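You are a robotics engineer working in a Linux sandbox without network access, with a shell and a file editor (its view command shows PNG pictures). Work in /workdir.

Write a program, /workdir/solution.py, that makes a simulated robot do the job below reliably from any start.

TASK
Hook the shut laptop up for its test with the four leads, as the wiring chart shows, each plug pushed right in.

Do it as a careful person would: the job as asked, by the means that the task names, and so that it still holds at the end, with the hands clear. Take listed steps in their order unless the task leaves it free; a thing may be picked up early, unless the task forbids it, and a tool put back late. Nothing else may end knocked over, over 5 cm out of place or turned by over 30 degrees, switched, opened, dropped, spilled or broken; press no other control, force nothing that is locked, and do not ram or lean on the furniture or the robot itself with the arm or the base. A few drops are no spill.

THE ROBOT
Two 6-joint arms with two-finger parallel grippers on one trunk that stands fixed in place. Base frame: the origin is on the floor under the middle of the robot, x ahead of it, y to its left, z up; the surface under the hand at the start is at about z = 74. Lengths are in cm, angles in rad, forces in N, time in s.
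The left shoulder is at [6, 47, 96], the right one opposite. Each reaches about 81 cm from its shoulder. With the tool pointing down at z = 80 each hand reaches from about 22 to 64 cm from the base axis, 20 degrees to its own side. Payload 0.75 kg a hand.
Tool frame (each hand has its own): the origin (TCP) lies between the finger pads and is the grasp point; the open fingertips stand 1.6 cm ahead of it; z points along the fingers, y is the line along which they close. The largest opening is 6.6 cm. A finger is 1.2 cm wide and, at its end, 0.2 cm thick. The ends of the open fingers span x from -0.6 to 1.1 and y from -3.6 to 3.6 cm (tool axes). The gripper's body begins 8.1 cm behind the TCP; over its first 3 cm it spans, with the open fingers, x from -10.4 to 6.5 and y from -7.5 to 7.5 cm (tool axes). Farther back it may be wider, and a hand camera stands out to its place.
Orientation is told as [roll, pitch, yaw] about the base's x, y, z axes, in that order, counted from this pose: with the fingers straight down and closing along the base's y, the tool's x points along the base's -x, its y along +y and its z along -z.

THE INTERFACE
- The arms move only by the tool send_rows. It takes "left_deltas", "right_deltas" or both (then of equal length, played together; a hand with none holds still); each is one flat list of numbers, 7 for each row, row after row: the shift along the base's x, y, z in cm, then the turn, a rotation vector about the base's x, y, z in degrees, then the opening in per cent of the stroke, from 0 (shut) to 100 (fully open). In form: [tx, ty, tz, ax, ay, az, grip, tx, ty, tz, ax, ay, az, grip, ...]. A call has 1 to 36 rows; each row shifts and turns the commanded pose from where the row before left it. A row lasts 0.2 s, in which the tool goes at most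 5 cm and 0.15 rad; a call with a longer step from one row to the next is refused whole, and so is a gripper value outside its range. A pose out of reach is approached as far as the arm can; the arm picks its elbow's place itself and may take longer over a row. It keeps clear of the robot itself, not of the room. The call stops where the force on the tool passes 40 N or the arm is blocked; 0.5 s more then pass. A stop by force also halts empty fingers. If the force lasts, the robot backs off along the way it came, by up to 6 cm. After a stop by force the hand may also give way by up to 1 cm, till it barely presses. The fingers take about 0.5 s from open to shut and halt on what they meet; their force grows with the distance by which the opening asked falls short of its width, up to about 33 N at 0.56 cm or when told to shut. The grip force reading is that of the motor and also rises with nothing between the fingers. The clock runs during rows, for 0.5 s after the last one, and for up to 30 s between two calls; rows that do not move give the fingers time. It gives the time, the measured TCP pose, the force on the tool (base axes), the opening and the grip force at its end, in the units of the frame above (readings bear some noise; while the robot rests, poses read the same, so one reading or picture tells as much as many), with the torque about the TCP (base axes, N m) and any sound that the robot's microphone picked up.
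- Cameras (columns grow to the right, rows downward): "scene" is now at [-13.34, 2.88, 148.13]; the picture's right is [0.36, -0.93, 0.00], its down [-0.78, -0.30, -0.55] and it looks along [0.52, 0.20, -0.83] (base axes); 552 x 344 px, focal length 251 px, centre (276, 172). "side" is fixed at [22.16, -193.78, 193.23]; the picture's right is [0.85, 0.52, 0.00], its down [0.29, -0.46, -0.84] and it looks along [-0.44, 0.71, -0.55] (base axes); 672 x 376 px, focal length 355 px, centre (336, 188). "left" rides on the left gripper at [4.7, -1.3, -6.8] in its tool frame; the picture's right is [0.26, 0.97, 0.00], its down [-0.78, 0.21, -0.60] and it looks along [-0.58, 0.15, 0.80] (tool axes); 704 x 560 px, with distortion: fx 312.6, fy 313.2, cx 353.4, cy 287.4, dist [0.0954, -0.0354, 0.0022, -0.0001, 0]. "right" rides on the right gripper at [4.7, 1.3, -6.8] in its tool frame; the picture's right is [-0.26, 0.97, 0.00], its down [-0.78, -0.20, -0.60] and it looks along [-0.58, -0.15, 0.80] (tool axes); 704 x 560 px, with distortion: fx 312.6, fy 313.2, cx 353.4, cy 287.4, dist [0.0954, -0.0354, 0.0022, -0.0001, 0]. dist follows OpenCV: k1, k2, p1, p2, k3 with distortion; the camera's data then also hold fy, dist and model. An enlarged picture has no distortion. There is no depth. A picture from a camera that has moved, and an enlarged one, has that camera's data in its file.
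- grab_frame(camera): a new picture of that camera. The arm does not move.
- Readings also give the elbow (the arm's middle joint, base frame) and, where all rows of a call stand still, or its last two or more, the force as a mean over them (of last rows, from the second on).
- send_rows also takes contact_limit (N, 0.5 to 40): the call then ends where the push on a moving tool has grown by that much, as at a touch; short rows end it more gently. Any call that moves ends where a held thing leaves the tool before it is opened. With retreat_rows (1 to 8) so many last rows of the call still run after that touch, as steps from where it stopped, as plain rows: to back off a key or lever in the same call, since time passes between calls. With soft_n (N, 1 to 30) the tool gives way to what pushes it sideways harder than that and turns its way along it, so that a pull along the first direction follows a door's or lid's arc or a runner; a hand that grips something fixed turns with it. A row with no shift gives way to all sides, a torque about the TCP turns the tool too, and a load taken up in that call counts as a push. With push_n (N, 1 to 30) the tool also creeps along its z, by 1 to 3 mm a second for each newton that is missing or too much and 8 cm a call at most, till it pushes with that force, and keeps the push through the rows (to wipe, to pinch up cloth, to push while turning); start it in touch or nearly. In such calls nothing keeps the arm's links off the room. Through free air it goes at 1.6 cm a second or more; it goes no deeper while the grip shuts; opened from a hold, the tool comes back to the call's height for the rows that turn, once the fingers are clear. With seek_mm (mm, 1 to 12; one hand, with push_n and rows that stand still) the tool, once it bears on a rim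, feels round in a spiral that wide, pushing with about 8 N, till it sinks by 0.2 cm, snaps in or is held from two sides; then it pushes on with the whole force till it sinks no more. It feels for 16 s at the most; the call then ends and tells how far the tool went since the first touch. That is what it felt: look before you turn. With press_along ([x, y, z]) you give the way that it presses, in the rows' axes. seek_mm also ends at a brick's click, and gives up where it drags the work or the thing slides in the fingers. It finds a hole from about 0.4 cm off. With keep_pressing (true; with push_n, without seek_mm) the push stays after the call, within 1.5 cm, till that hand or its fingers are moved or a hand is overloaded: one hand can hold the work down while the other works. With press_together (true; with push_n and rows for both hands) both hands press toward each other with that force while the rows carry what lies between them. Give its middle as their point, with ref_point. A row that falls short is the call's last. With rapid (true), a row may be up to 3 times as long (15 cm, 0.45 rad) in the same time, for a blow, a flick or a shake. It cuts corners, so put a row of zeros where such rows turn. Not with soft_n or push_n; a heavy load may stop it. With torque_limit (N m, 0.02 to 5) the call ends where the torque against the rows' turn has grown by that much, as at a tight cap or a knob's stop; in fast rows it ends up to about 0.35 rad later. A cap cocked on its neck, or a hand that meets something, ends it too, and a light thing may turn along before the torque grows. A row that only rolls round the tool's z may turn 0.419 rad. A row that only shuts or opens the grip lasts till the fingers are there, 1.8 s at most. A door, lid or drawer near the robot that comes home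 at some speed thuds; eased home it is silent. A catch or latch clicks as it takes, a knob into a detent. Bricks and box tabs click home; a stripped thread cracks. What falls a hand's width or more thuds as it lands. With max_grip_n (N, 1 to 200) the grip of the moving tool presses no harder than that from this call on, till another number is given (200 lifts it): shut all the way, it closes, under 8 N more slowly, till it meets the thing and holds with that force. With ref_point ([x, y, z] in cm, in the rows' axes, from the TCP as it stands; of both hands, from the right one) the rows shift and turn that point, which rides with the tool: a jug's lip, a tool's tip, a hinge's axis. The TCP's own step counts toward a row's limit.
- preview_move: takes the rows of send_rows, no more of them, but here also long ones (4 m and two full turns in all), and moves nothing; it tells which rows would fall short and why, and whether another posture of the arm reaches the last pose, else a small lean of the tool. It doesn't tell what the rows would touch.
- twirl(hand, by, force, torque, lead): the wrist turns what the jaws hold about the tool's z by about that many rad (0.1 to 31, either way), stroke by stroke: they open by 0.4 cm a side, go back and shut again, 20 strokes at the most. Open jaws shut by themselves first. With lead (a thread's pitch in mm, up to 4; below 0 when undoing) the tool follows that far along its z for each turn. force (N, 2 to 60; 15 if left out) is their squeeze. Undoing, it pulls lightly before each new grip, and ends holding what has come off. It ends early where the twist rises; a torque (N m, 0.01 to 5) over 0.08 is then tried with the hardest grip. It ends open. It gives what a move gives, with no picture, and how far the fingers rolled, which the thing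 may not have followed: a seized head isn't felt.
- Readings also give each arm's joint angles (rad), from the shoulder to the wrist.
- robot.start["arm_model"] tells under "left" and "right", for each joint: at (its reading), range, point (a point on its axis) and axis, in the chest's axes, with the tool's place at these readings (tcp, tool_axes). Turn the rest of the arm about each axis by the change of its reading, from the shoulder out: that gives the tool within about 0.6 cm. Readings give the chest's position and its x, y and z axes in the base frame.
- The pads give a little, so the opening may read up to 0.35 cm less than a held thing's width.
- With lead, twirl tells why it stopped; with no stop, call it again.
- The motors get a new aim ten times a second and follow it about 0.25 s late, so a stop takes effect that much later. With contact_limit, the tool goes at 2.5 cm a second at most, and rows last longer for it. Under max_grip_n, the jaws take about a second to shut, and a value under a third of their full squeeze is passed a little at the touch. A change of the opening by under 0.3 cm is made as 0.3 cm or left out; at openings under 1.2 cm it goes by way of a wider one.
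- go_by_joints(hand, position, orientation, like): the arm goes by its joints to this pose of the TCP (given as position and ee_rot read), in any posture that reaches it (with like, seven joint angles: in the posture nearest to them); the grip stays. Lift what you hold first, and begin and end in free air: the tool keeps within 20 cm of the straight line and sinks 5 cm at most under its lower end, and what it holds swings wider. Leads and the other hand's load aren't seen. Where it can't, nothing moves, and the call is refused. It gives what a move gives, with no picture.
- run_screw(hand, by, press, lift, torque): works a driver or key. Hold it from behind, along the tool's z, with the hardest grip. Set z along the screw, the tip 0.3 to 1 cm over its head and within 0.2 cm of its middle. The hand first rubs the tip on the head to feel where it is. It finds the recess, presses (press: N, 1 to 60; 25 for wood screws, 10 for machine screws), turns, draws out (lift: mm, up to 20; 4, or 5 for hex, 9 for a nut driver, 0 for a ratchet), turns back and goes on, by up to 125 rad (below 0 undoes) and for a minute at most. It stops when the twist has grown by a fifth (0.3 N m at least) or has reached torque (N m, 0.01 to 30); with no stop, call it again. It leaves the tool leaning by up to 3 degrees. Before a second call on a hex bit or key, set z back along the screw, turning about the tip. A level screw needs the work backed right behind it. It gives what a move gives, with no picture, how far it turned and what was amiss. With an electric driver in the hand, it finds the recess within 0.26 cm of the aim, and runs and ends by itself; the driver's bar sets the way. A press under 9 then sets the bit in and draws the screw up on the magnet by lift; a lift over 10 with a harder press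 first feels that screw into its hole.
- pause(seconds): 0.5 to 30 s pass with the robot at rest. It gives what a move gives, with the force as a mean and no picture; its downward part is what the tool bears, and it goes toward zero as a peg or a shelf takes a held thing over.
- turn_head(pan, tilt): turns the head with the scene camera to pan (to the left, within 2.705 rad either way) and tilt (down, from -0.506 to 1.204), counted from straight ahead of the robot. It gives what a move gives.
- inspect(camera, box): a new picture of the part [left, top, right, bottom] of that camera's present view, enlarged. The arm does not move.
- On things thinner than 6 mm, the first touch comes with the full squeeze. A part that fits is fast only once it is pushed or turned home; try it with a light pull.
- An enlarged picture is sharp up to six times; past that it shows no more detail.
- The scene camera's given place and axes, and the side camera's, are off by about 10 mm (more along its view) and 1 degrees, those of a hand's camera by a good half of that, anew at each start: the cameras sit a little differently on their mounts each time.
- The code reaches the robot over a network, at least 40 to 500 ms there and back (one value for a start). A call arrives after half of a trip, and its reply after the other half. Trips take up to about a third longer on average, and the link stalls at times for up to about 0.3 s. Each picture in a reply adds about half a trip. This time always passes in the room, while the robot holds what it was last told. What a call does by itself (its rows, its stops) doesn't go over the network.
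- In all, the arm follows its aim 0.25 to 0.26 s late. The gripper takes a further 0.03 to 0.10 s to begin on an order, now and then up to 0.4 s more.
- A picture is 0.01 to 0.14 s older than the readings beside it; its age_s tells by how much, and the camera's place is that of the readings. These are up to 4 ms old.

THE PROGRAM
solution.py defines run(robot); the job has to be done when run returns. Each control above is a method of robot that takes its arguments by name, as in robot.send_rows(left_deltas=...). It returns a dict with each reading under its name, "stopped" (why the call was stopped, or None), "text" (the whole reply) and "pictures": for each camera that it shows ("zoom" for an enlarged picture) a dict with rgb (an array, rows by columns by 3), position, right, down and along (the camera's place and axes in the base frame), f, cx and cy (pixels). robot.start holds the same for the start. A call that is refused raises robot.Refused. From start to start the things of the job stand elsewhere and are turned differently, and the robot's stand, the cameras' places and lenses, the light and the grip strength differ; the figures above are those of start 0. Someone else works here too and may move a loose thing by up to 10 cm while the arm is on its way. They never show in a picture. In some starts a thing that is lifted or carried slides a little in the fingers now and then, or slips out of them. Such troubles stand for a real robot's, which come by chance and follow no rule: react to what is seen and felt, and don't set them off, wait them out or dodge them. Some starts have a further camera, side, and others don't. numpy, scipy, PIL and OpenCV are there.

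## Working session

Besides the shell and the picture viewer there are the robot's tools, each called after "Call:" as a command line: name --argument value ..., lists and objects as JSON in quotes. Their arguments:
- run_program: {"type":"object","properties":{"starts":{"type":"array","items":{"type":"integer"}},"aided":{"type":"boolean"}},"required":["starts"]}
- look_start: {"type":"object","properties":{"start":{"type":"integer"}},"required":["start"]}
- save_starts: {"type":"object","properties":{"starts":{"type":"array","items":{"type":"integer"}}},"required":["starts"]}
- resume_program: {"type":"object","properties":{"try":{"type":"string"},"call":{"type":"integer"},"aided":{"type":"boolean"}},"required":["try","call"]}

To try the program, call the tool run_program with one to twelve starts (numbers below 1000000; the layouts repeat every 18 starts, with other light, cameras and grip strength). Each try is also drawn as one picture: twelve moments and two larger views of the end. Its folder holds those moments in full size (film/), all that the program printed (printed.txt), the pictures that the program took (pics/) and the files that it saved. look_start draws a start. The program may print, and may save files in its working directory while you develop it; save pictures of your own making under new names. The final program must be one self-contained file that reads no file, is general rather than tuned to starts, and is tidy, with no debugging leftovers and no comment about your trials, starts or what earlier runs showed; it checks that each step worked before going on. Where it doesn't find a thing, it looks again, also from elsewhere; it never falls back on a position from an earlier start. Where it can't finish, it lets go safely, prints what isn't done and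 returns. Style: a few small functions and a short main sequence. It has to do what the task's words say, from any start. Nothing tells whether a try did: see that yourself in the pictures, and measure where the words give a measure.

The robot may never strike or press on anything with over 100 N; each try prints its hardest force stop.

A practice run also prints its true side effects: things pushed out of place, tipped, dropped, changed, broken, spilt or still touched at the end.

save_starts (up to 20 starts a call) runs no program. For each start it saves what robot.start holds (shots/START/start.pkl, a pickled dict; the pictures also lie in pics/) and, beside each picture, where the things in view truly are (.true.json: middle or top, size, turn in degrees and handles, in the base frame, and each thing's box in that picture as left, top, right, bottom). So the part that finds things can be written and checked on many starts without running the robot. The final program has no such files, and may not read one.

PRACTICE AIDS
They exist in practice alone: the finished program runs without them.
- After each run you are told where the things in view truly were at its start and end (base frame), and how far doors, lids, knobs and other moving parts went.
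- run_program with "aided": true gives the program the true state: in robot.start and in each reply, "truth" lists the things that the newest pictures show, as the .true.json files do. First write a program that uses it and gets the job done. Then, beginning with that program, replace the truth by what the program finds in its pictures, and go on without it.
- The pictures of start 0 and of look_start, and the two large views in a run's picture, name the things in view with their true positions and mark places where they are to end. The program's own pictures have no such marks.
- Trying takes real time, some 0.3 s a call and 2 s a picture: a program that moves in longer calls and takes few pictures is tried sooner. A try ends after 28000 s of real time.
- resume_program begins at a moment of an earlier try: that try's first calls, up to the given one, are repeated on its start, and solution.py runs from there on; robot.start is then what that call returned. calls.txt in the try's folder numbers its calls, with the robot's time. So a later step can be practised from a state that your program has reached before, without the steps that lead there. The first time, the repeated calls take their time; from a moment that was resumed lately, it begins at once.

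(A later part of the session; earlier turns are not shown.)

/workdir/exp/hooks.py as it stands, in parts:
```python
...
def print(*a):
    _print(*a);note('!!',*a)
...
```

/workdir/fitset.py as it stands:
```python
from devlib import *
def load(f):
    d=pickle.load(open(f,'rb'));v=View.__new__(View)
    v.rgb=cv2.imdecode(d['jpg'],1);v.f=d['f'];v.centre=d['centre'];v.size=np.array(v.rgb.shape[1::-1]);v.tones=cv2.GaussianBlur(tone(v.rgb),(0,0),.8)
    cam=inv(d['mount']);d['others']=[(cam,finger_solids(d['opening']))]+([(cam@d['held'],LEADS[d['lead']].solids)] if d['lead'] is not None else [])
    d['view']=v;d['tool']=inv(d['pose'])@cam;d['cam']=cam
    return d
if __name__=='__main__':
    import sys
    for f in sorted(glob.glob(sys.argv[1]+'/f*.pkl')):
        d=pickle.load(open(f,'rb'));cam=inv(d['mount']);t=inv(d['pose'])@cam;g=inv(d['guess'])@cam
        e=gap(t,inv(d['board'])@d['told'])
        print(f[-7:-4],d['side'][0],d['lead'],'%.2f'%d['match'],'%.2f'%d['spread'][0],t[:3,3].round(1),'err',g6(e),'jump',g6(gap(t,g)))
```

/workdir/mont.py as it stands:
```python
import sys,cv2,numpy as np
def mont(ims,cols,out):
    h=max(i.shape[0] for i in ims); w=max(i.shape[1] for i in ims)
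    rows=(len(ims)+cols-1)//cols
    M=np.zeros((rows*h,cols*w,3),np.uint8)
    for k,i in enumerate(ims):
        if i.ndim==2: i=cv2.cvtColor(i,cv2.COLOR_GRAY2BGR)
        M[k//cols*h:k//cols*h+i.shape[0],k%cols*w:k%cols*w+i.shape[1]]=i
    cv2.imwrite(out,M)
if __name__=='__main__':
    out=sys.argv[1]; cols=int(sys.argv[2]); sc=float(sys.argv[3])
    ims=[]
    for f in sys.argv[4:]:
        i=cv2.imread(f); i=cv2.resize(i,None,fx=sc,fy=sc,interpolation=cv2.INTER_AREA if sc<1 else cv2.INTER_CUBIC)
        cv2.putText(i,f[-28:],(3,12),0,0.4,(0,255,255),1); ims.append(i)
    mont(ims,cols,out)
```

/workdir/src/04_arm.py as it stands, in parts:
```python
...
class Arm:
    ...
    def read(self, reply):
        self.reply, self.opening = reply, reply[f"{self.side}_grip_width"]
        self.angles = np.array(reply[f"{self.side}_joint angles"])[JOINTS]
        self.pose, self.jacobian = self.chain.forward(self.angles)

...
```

```bash
cd /workdir && export OMP_NUM_THREADS=1; (timeout 400 python3 replay.py left 11 0 &  timeout 400 python3 replay.py right 5 11 0; wait); python3 - <<'E'
import re,glob
for f in sorted(glob.glob('/workdir/v/replay_*.txt')):
    L=open(f).read().splitlines();print(f,len(L))
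    for l in L[1:]:
        m=float(l.split(' sd')[0].split()[-1]);j=[float(x) for x in re.findall(r'-?\d+\.\d+',l.split('jump')[1])[:6]]
        if m<.62 or max(map(abs,j[:3]))>.2 or max(map(abs,j[3:]))>.7: print('  ',l)
E
```

```text
/workdir/v/replay_0_left.txt 188
   016 l None old 0.66 new 0.84 sd 0.59 [-9.3 16.8  7.9] jump [ 0.16  0.27 -0.16| 0.4  0.6 -0.3] 0.5s 
   026 l 0 old 0.91 new 0.91 sd 0.47 [ 0.7 33.5  7.9] jump [ 0.08 -0.24 -0.06|-0.2  0.1  0.1] 0.4s 
   063 l 0 old 1.00 new 0.62 0.63 sd 0.32 [-11.1  -4.    4.8] jump [ 0.07  0.01  0.21|-0.3  0.2  0.1] 0.8s 
   065 l 0 old 1.00 new 0.64 0.73 sd 0.26 [-10.8  -4.    3.4] jump [ 0.04  0.02  0.14| 0.0  0.9 -0.1] 0.5s 
   067 l 0 old 1.00 new 0.53 0.64 sd 0.24 [-10.8  -4.2   2.3] jump [ 0.06 -0.19  0.27|-1.2  1.1  0.2] 0.5s 
   069 l 0 old 1.00 new 0.61 0.67 sd 0.24 [-10.7  -4.1   2.4] jump [ 0.06  0.12  0.11| 0.2  0.9  0.0] 0.5s 
   071 l 0 old 0.98 new 0.69 0.70 sd 0.23 [-8.5 -2.7  7.6] jump [-0.05  0.12 -0.28| 0.6 -0.6 -0.0] 0.6s 
   083 l 0 old 0.97 new 0.61 0.60 sd 0.23 [-5.5 -2.8  4.7] jump [-0.02 -0.19  0.03|-0.0  0.2  0.0] 0.5s 
   085 l None old 0.83 new 0.51 0.53 sd 0.23 [-5.2 -3.1  4.2] jump [ 0.30 -0.22 -0.45| 0.4 -0.6  0.3] 0.5s FAIL
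   177 l None old 0.97 new 0.70 0.72 sd 0.27 [-5.  -2.6  4.5] jump [-0.11  0.04 -0.34| 0.4  0.1  0.0] 0.5s 
   179 l None old 0.99 new 0.48 0.56 sd 0.25 [-5.8 -2.3  7.9] jump [ 0.05 -0.08 -0.13| 0.3 -2.5  0.4] 0.6s 
   181 l None old 0.99 new 0.61 0.60 sd 0.25 [-8.6  7.9  4.9] jump [-0.17 -0.02 -0.07| 0.2 -0.1 -0.3] 0.5s 
   183 l None old 1.00 new 0.52 0.63 sd 0.24 [-6.1 -1.9  5. ] jump [ 0.12 -0.16 -0.02| 0.7 -1.0  0.7] 0.5s 
   185 l 3 old 1.00 new 0.65 0.62 sd 0.23 [-6.1 -2.2  3.5] jump [-0.06 -0.33  0.12| 0.1  0.1  0.1] 0.5s 
   191 l 3 old 1.00 new 0.75 0.73 sd 0.23 [-9.  -2.7  8.1] jump [ 0.09  0.22 -0.25|-0.8 -0.2 -0.7] 0.6s 
   205 l 3 old 0.70 new 0.70 0.68 sd 0.23 [-6.1 -3.3  4.9] jump [-0.10 -0.28  0.19| 0.1 -0.1  0.0] 0.5s 
   252 l None old 0.79 new 0.25 0.72 sd 0.26 [-10.9  -2.9   8. ] jump [ 0.67  0.42  0.25|-0.9 -3.3  0.5] 0.7s 
   254 l None old 0.69 new 0.63 0.64 sd 0.24 [-11.   -3.    3.8] jump [ 0.25  0.21  0.27|-0.0  0.8  0.1] 0.6s 
   256 l None old 0.53 new 0.42 0.60 sd 0.24 [-11.6  -2.5   3.1] jump [-0.42  0.48  0.42|-0.3  0.4  0.5] 0.5s 
   258 l None old 0.43 new 0.59 0.67 sd 0.23 [-9.8 -3.2  2.6] jump [-0.43  0.17  0.05| 0.5 -0.6  0.1] 0.6s 
   261 l None old 0.77 new 0.61 0.66 sd 0.23 [-7.3  7.7  5.4] jump [ 0.01 -0.44  0.05| 0.2 -0.9 -0.7] 0.5s 
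   263 l 1 old 0.81 new 0.61 0.66 sd 0.23 [-6.8  7.6  5.6] jump [-0.16 -0.13  0.22|-0.4  0.7 -0.4] 0.5s 
   271 l 1 old 0.89 new 0.58 0.60 sd 0.23 [-6.2  7.7  5.5] jump [-0.02  0.02 -0.00|-0.1  0.1 -0.1] 0.5s 
   273 l 1 old 0.90 new 0.59 0.61 sd 0.23 [-5.6  7.8  5.4] jump [ 0.05  0.08 -0.07|-0.1 -0.1 -0.1] 0.5s 
   275 l 1 old 0.85 new 0.58 0.60 sd 0.23 [-5.7  7.9  5.4] jump [-0.04  0.04 -0.00|-0.2  0.1 -0.2] 0.5s 
   279 l 1 old 0.81 new 0.46 0.65 sd 0.24 [-11.3  -8.4   8. ] jump [ 0.18  0.55 -0.52| 0.2 -1.3  0.3] 0.6s 
   281 l None old 0.70 new 0.92 sd 0.23 [-10.8  -8.6   5.1] jump [-0.03 -0.01 -0.25| 0.2 -0.3 -0.1] 0.2s 
   331 l None old 0.47 new 0.66 0.66 sd 0.23 [-6.7 -7.6  8. ] jump [ 0.23 -0.08 -0.14| 0.1 -0.0  0.2] 0.5s 
   339 l None old 0.54 new 0.66 0.69 sd 0.23 [-8.1 -9.   8. ] jump [ 0.26 -0.24 -0.32|-0.5 -1.1 -0.2] 0.6s 
   341 l None old 0.53 new 0.31 0.41 sd 0.23 [-4.6 -3.8  8.4] jump [ 0.36 -0.03  0.40|-1.1 -0.1  1.9] 0.6s FAIL
   343 l None old 0.49 new 0.17 0.22 sd 0.23 [-4.5 -0.1  8.3] jump [ 0.46  0.00 -0.34|-0.6  0.4 -0.1] 0.7s FAIL
   346 l None old 0.46 new 0.19 0.19 sd 0.23 [-5.  -0.1  8.2] jump [ 0.14 -0.13  0.10| 0.7 -0.1 -1.2] 0.7s FAIL
   354 l None old 0.55 new 0.11 0.22 sd 0.26 [ 8.2 20.   8.9] jump [ 0.39 -0.46  0.08|-0.3 -0.1  0.3] 0.7s FAIL
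   356 l None old 0.56 new 0.07 0.15 sd 0.26 [ 5.5 20.8  5.3] jump [ 0.39  0.15 -0.30| 0.0  0.2 -0.0] 0.7s FAIL
   358 l None old 0.48 new 0.19 0.29 sd 0.26 [ 1.9 21.4  4.3] jump [ 0.68  0.50  0.36| 1.2  0.2 -0.5] 0.7s FAIL
   361 l None old 0.43 new 0.26 0.44 sd 0.26 [ 0.6 20.6  2. ] jump [-0.64 -0.50 -0.47|-0.0  0.5 -0.3] 0.6s FAIL
   472 l None old 0.76 new 0.24 0.41 sd 0.28 [ 0.8 20.1  1.8] jump [-0.31 -0.40 -0.66| 0.5  0.6  0.4] 0.7s FAIL
   474 l None old 0.69 new 0.18 0.44 sd 0.28 [ 0.3 20.4  2. ] jump [-0.66 -0.10 -0.51| 0.5  0.9 -1.1] 0.7s FAIL
   476 l None old 0.65 new 0.75 0.76 sd 0.27 [-0.2 22.2  7.9] jump [-0.03  0.28 -0.66| 0.6  0.9  0.0] 0.5s 
   494 l 2 old 0.72 new 0.83 sd 0.24 [-4.3 20.6  8.5] jump [-0.55 -0.15 -0.08| 0.3  0.6 -0.7] 0.3s 
   496 l 2 old 0.72 new 0.78 0.79 sd 0.24 [-4.5 20.4  5. ] jump [-0.06 -0.23 -0.06|-0.3  0.3 -0.3] 0.8s 
   530 l 2 old 0.71 new 0.85 sd 0.23 [-4.6 20.5  4.9] jump [ 0.04 -0.33  0.02|-0.1 -0.1 -0.0] 0.2s 
   532 l 2 old 0.62 new 0.72 0.63 sd 0.23 [-4.5 20.4  3.4] jump [ 0.10 -0.41  0.21| 0.8  0.7  0.2] 0.7s 
   534 l 2 old 0.70 new 0.43 0.73 sd 0.23 [-4.5 20.7  2.1] jump [ 0.02 -0.69  0.36|-1.0  0.1 -0.2] 0.7s 
   536 l 2 old 0.73 new 0.30 0.42 sd 0.24 [-12.8  -4.3   7. ] jump [-0.27 -0.17 -0.24|-0.2  1.0 -0.3] 0.7s FAIL
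   538 l 2 old 0.70 new 0.24 0.54 sd 0.24 [-12.1  -4.7   5.9] jump [-0.37 -0.42  1.24|-0.3 -1.4 -0.2] 0.7s FAIL
   540 l 2 old 0.60 new 0.24 0.42 sd 0.24 [-11.3  -4.4   4.2] jump [ 0.00 -0.20  0.95| 0.2 -0.5 -0.4] 0.6s FAIL
   542 l 2 old 0.60 new 0.21 0.38 sd 0.24 [-11.2  -3.9   2.7] jump [ 0.11  0.23  0.77| 0.0 -1.2  0.1] 0.6s FAIL
   544 l 2 old 0.64 new 0.23 0.39 sd 0.24 [-10.9  -4.3   2.6] jump [ 0.09 -0.08  0.69| 0.2 -1.5 -0.0] 0.7s FAIL
   546 l 2 old 0.60 new 0.20 0.60 sd 0.24 [-10.6  -4.1   2.6] jump [ 0.38  0.11  0.86| 0.1 -0.3  0.1] 0.6s 
   548 l 2 old 0.75 new 0.46 0.46 sd 0.24 [-10.6  -4.1   2.7] jump [-0.04  0.11 -0.12| 0.1  0.2  0.1] 0.6s FAIL
   550 l 2 old 0.56 new 0.60 0.70 sd 0.24 [-9.1 -2.8  6.8] jump [ 0.12  0.75 -0.10|-0.1 -0.5  0.5] 0.7s 
   552 l 2 old 0.54 new 0.59 0.77 sd 0.23 [-8.2 -2.8  4.9] jump [ 0.57  0.61 -0.22| 0.3  0.2  0.4] 0.6s 
   554 l 2 old 0.52 new 0.75 0.74 sd 0.23 [-7.2 -2.7  4.7] jump [ 0.15  0.25  0.08|-0.4  0.6 -0.4] 0.6s 
   561 l None old 0.77 new 0.73 0.76 sd 0.23 [-6.5 -2.5  4.7] jump [ 0.03  0.28  0.00|-0.1  0.3 -0.3] 0.6s 
   563 l None old 0.70 new 0.80 sd 0.23 [-6.7 -2.7  4.8] jump [ 0.28 -0.06  0.05|-0.2 -0.0 -0.1] 0.2s 
   565 l None old 0.59 new 0.79 0.78 sd 0.23 [-6.7 -2.5  4.7] jump [ 0.22  0.09  0.16|-0.2 -0.0 -0.2] 0.5s 
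   567 l None old 0.61 new 0.37 0.71 sd 0.23 [-6.8 -2.6  4.9] jump [ 0.76  0.17  0.37| 0.0 -0.7  0.1] 0.5s 
   569 l None old 0.63 new 0.29 0.67 sd 0.23 [-6.9 -2.5  5.1] jump [ 0.88  0.01  0.43|-0.0 -0.0  0.0] 0.6s 
   571 l 2 old 0.68 new 0.73 0.76 sd 0.23 [-6.5 -2.4  4.8] jump [ 0.51 -0.09 -0.06|-0.1  0.5 -0.2] 0.5s 
   573 l 2 old 0.59 new 0.79 0.80 sd 0.23 [-6.6 -2.5  4.8] jump [-0.25  0.07 -0.01|-0.1  0.3 -0.2] 0.5s 
   575 l 2 old 0.75 new 0.73 0.72 sd 0.23 [-6.  -2.5  4.6] jump [-0.30  0.05 -0.25| 0.1  0.0  0.1] 0.6s 
   577 l 2 old 0.70 new 0.71 0.74 sd 0.23 [-5.9 -2.5  4.6] jump [-0.51  0.04 -0.17| 0.0  0.0 -0.0] 0.5s 
   579 l 2 old 0.64 new 0.72 0.73 sd 0.23 [-5.9 -2.5  4.6] jump [-0.30  0.04 -0.12|-0.0 -0.0 -0.0] 0.5s 
   581 l 2 old 0.70 new 0.71 0.72 sd 0.23 [-5.9 -2.5  4.5] jump [-0.33  0.07 -0.15|-0.0 -0.1 -0.0] 0.5s 
   583 l 2 old 0.68 new 0.69 0.78 sd 0.23 [-7.9 -2.5  4.8] jump [-0.42 -0.14  0.19| 0.2  0.2 -0.0] 0.6s 
   625 l None old 0.52 new 0.49 0.45 sd 0.23 [-10.8  -2.5   3.6] jump [-0.02  0.43  0.38| 0.3 -0.9  0.3] 0.6s FAIL
   627 l 2 old 0.71 new 0.46 0.62 sd 0.23 [-10.8  -2.5   2.7] jump [ 0.08  0.71  0.54|-0.1 -0.3  0.5] 0.6s 
   629 l 2 old 0.64 new 0.54 0.55 sd 0.23 [-10.8  -2.5   2.5] jump [-0.22  0.44 -0.02| 0.5 -1.1  0.3] 0.6s FAIL
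   631 l 2 old 0.76 new 0.71 0.71 sd 0.23 [-11.3  -4.3   7.5] jump [-0.30 -0.23 -0.24|-0.1 -0.0 -0.5] 0.7s 
   635 l 2 old 0.71 new 0.56 0.51 sd 0.23 [-10.7  -3.1   3.6] jump [ 0.06  0.08  0.42| 1.3  0.6 -0.8] 0.6s FAIL
   637 l 2 old 0.75 new 0.51 0.54 sd 0.23 [-10.7  -3.4   2.5] jump [-0.13 -0.14  0.38| 0.1 -0.6 -0.1] 0.6s FAIL
   639 l 2 old 0.57 new 0.49 0.43 sd 0.23 [-10.6  -3.4   2.5] jump [-0.13 -0.19  0.36| 0.2 -0.6 -0.3] 0.6s FAIL
   641 l 2 old 0.57 new 0.55 0.63 sd 0.23 [-10.5  -2.8   2.2] jump [-0.01  0.33  0.01| 0.2  0.8  0.1] 0.6s 
   643 l None old 0.62 new 0.62 0.66 sd 0.23 [-8.5 -2.8  7.2] jump [-0.19 -0.28 -0.12|-0.1 -0.8  0.1] 0.6s 
   685 l 2 old 0.70 new 0.70 0.81 sd 0.23 [-11.   -4.    2.8] jump [ 0.01  0.16  0.31|-0.2  1.6  0.1] 0.6s 
   690 l 2 old 0.78 new 0.73 0.82 sd 0.23 [-10.6  -3.6   7. ] jump [ 0.32 -0.20 -0.14|-0.2 -0.4 -0.2] 0.7s 
/workdir/v/replay_0_right.txt 77
   095 r None old 0.63 new 0.88 sd 0.53 [ -8.1 -16.9   9. ] jump [ 0.30 -0.34  0.01|-0.1 -0.1 -0.0] 0.5s 
   107 r 3 old 0.94 new 0.94 sd 0.50 [  1.1 -38.1   8.4] jump [ 0.21  0.15 -0.01| 0.2  0.2  0.0] 0.3s 
   377 r None old 0.52 new 0.60 0.61 sd 0.23 [  0.6 -20.4   1.9] jump [ 0.05 -0.01  0.01| 0.1  0.3  0.1] 0.6s 
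   379 r None old 0.47 new 0.54 0.54 sd 0.23 [  0.7 -20.3   1.9] jump [ 0.00  0.01  0.01| 0.0 -0.0 -0.0] 0.6s FAIL
   443 r 2 old 0.54 new 0.64 0.64 sd 0.24 [-8.9 -2.4  4.8] jump [-0.28  0.13  0.19| 0.2  0.2  0.6] 0.6s 
   445 r 2 old 0.62 new 0.66 0.66 sd 0.24 [-7.7 -2.7  4.9] jump [-0.30  0.11  0.32| 0.8  0.4  1.1] 0.6s 
   447 r 2 old 0.60 new 0.69 0.70 sd 0.23 [-7.1 -2.8  4.8] jump [-0.20  0.07  0.18| 0.6  0.0  0.8] 0.6s 
   459 r 2 old 0.63 new 0.66 0.71 sd 0.23 [-11.3  -2.9   7.3] jump [-0.23 -0.12  0.20| 0.5  0.2  1.0] 0.6s 
   461 r 2 old 0.69 new 0.62 0.74 sd 0.23 [-11.6  -3.2   3. ] jump [ 0.08 -0.10 -0.49|-0.8 -1.3  0.1] 0.6s 
   463 r 2 old 0.65 new 0.54 0.55 sd 0.23 [-11.6  -3.1   2.1] jump [ 0.07  0.00 -0.23|-0.1 -1.1  0.0] 0.5s FAIL
   465 r 2 old 0.69 new 0.61 0.68 sd 0.23 [-11.2  -3.1   2. ] jump [ 0.11 -0.02 -0.22|-0.1 -1.0  0.0] 0.5s 
/workdir/v/replay_11_left.txt 73
   016 l None old 0.63 new 0.83 sd 0.56 [-8.8 16.9  8. ] jump [ 0.21  0.10 -0.14|-0.2  0.1 -0.2] 0.4s 
   026 l 0 old 0.90 new 0.91 sd 0.45 [ 0.4 33.5  7.8] jump [-0.28  0.08 -0.05| 0.1 -0.0  0.1] 0.4s 
   266 l None old 0.74 new 0.64 0.73 sd 0.23 [ 1.  20.2  1.8] jump [ 0.29 -0.16 -0.12|-0.3 -0.1 -0.2] 0.6s 
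   270 l 1 old 0.76 new 0.84 sd 0.23 [ 0.2 22.4  7.4] jump [-0.24  0.16  0.08| 0.1  0.2  0.1] 0.1s 
/workdir/v/replay_11_right.txt 103
   103 r None old 0.63 new 0.75 0.74 sd 0.56 [ -9.  -17.2   8. ] jump [ 0.00 -0.20 -0.11|-1.0  0.3 -0.0] 1.0s 
   113 r 3 old 0.98 new 0.98 sd 0.52 [  1.1 -38.    8.4] jump [ 0.15  0.21 -0.11| 0.6  0.3  0.1] 0.4s 
   465 r None old 0.38 new 0.51 0.51 sd 0.23 [-4.8 -3.   4.7] jump [ 0.01  0.06 -0.02| 0.1  0.1  0.1] 0.6s FAIL
/workdir/v/replay_5_left.txt 61
   016 l None old 0.64 new 0.80 0.80 sd 0.54 [-8.5 16.9  8.7] jump [ 0.17  0.31  0.03| 0.2 -0.2  0.1] 0.9s 
/workdir/v/replay_5_right.txt 82
   108 r None old 0.68 new 0.86 sd 0.57 [ -8.9 -17.1   8.2] jump [ 0.24 -0.09  0.01|-0.6 -0.2 -0.1] 0.5s 
   118 r 3 old 0.96 new 0.96 sd 0.52 [  0.9 -38.    8.2] jump [ 0.19  0.40 -0.16| 0.8  0.4  0.1] 0.3s 
   305 r 2 old 0.67 new 0.70 0.75 sd 0.23 [  0.5 -19.9   1.8] jump [ 0.03  0.32 -0.01| 0.0  0.0  0.0] 0.7s 
   307 r 2 old 0.79 new 0.91 sd 0.23 [  0.6 -19.5   8.2] jump [-0.06 -0.25  0.07|-0.2 -0.1 -0.2] 0.1s 
   370 r None old 0.42 new 0.53 0.54 sd 0.23 [-4.9 -3.1  4.8] jump [ 0.03  0.00 -0.03|-0.0  0.0  0.0] 0.7s FAIL
```

```bash
cd /workdir && python3 mont.py v/a.jpg 3 0.8 v/r/0_379.jpg v/r/11_266.jpg v/r/5_305.jpg v/r/5_192.jpg v/r/5_022.jpg v/r/5_206.jpg v/r/5_194.jpg v/r/11_103.jpg v/r/5_265.jpg
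```

```text
(no output)
```

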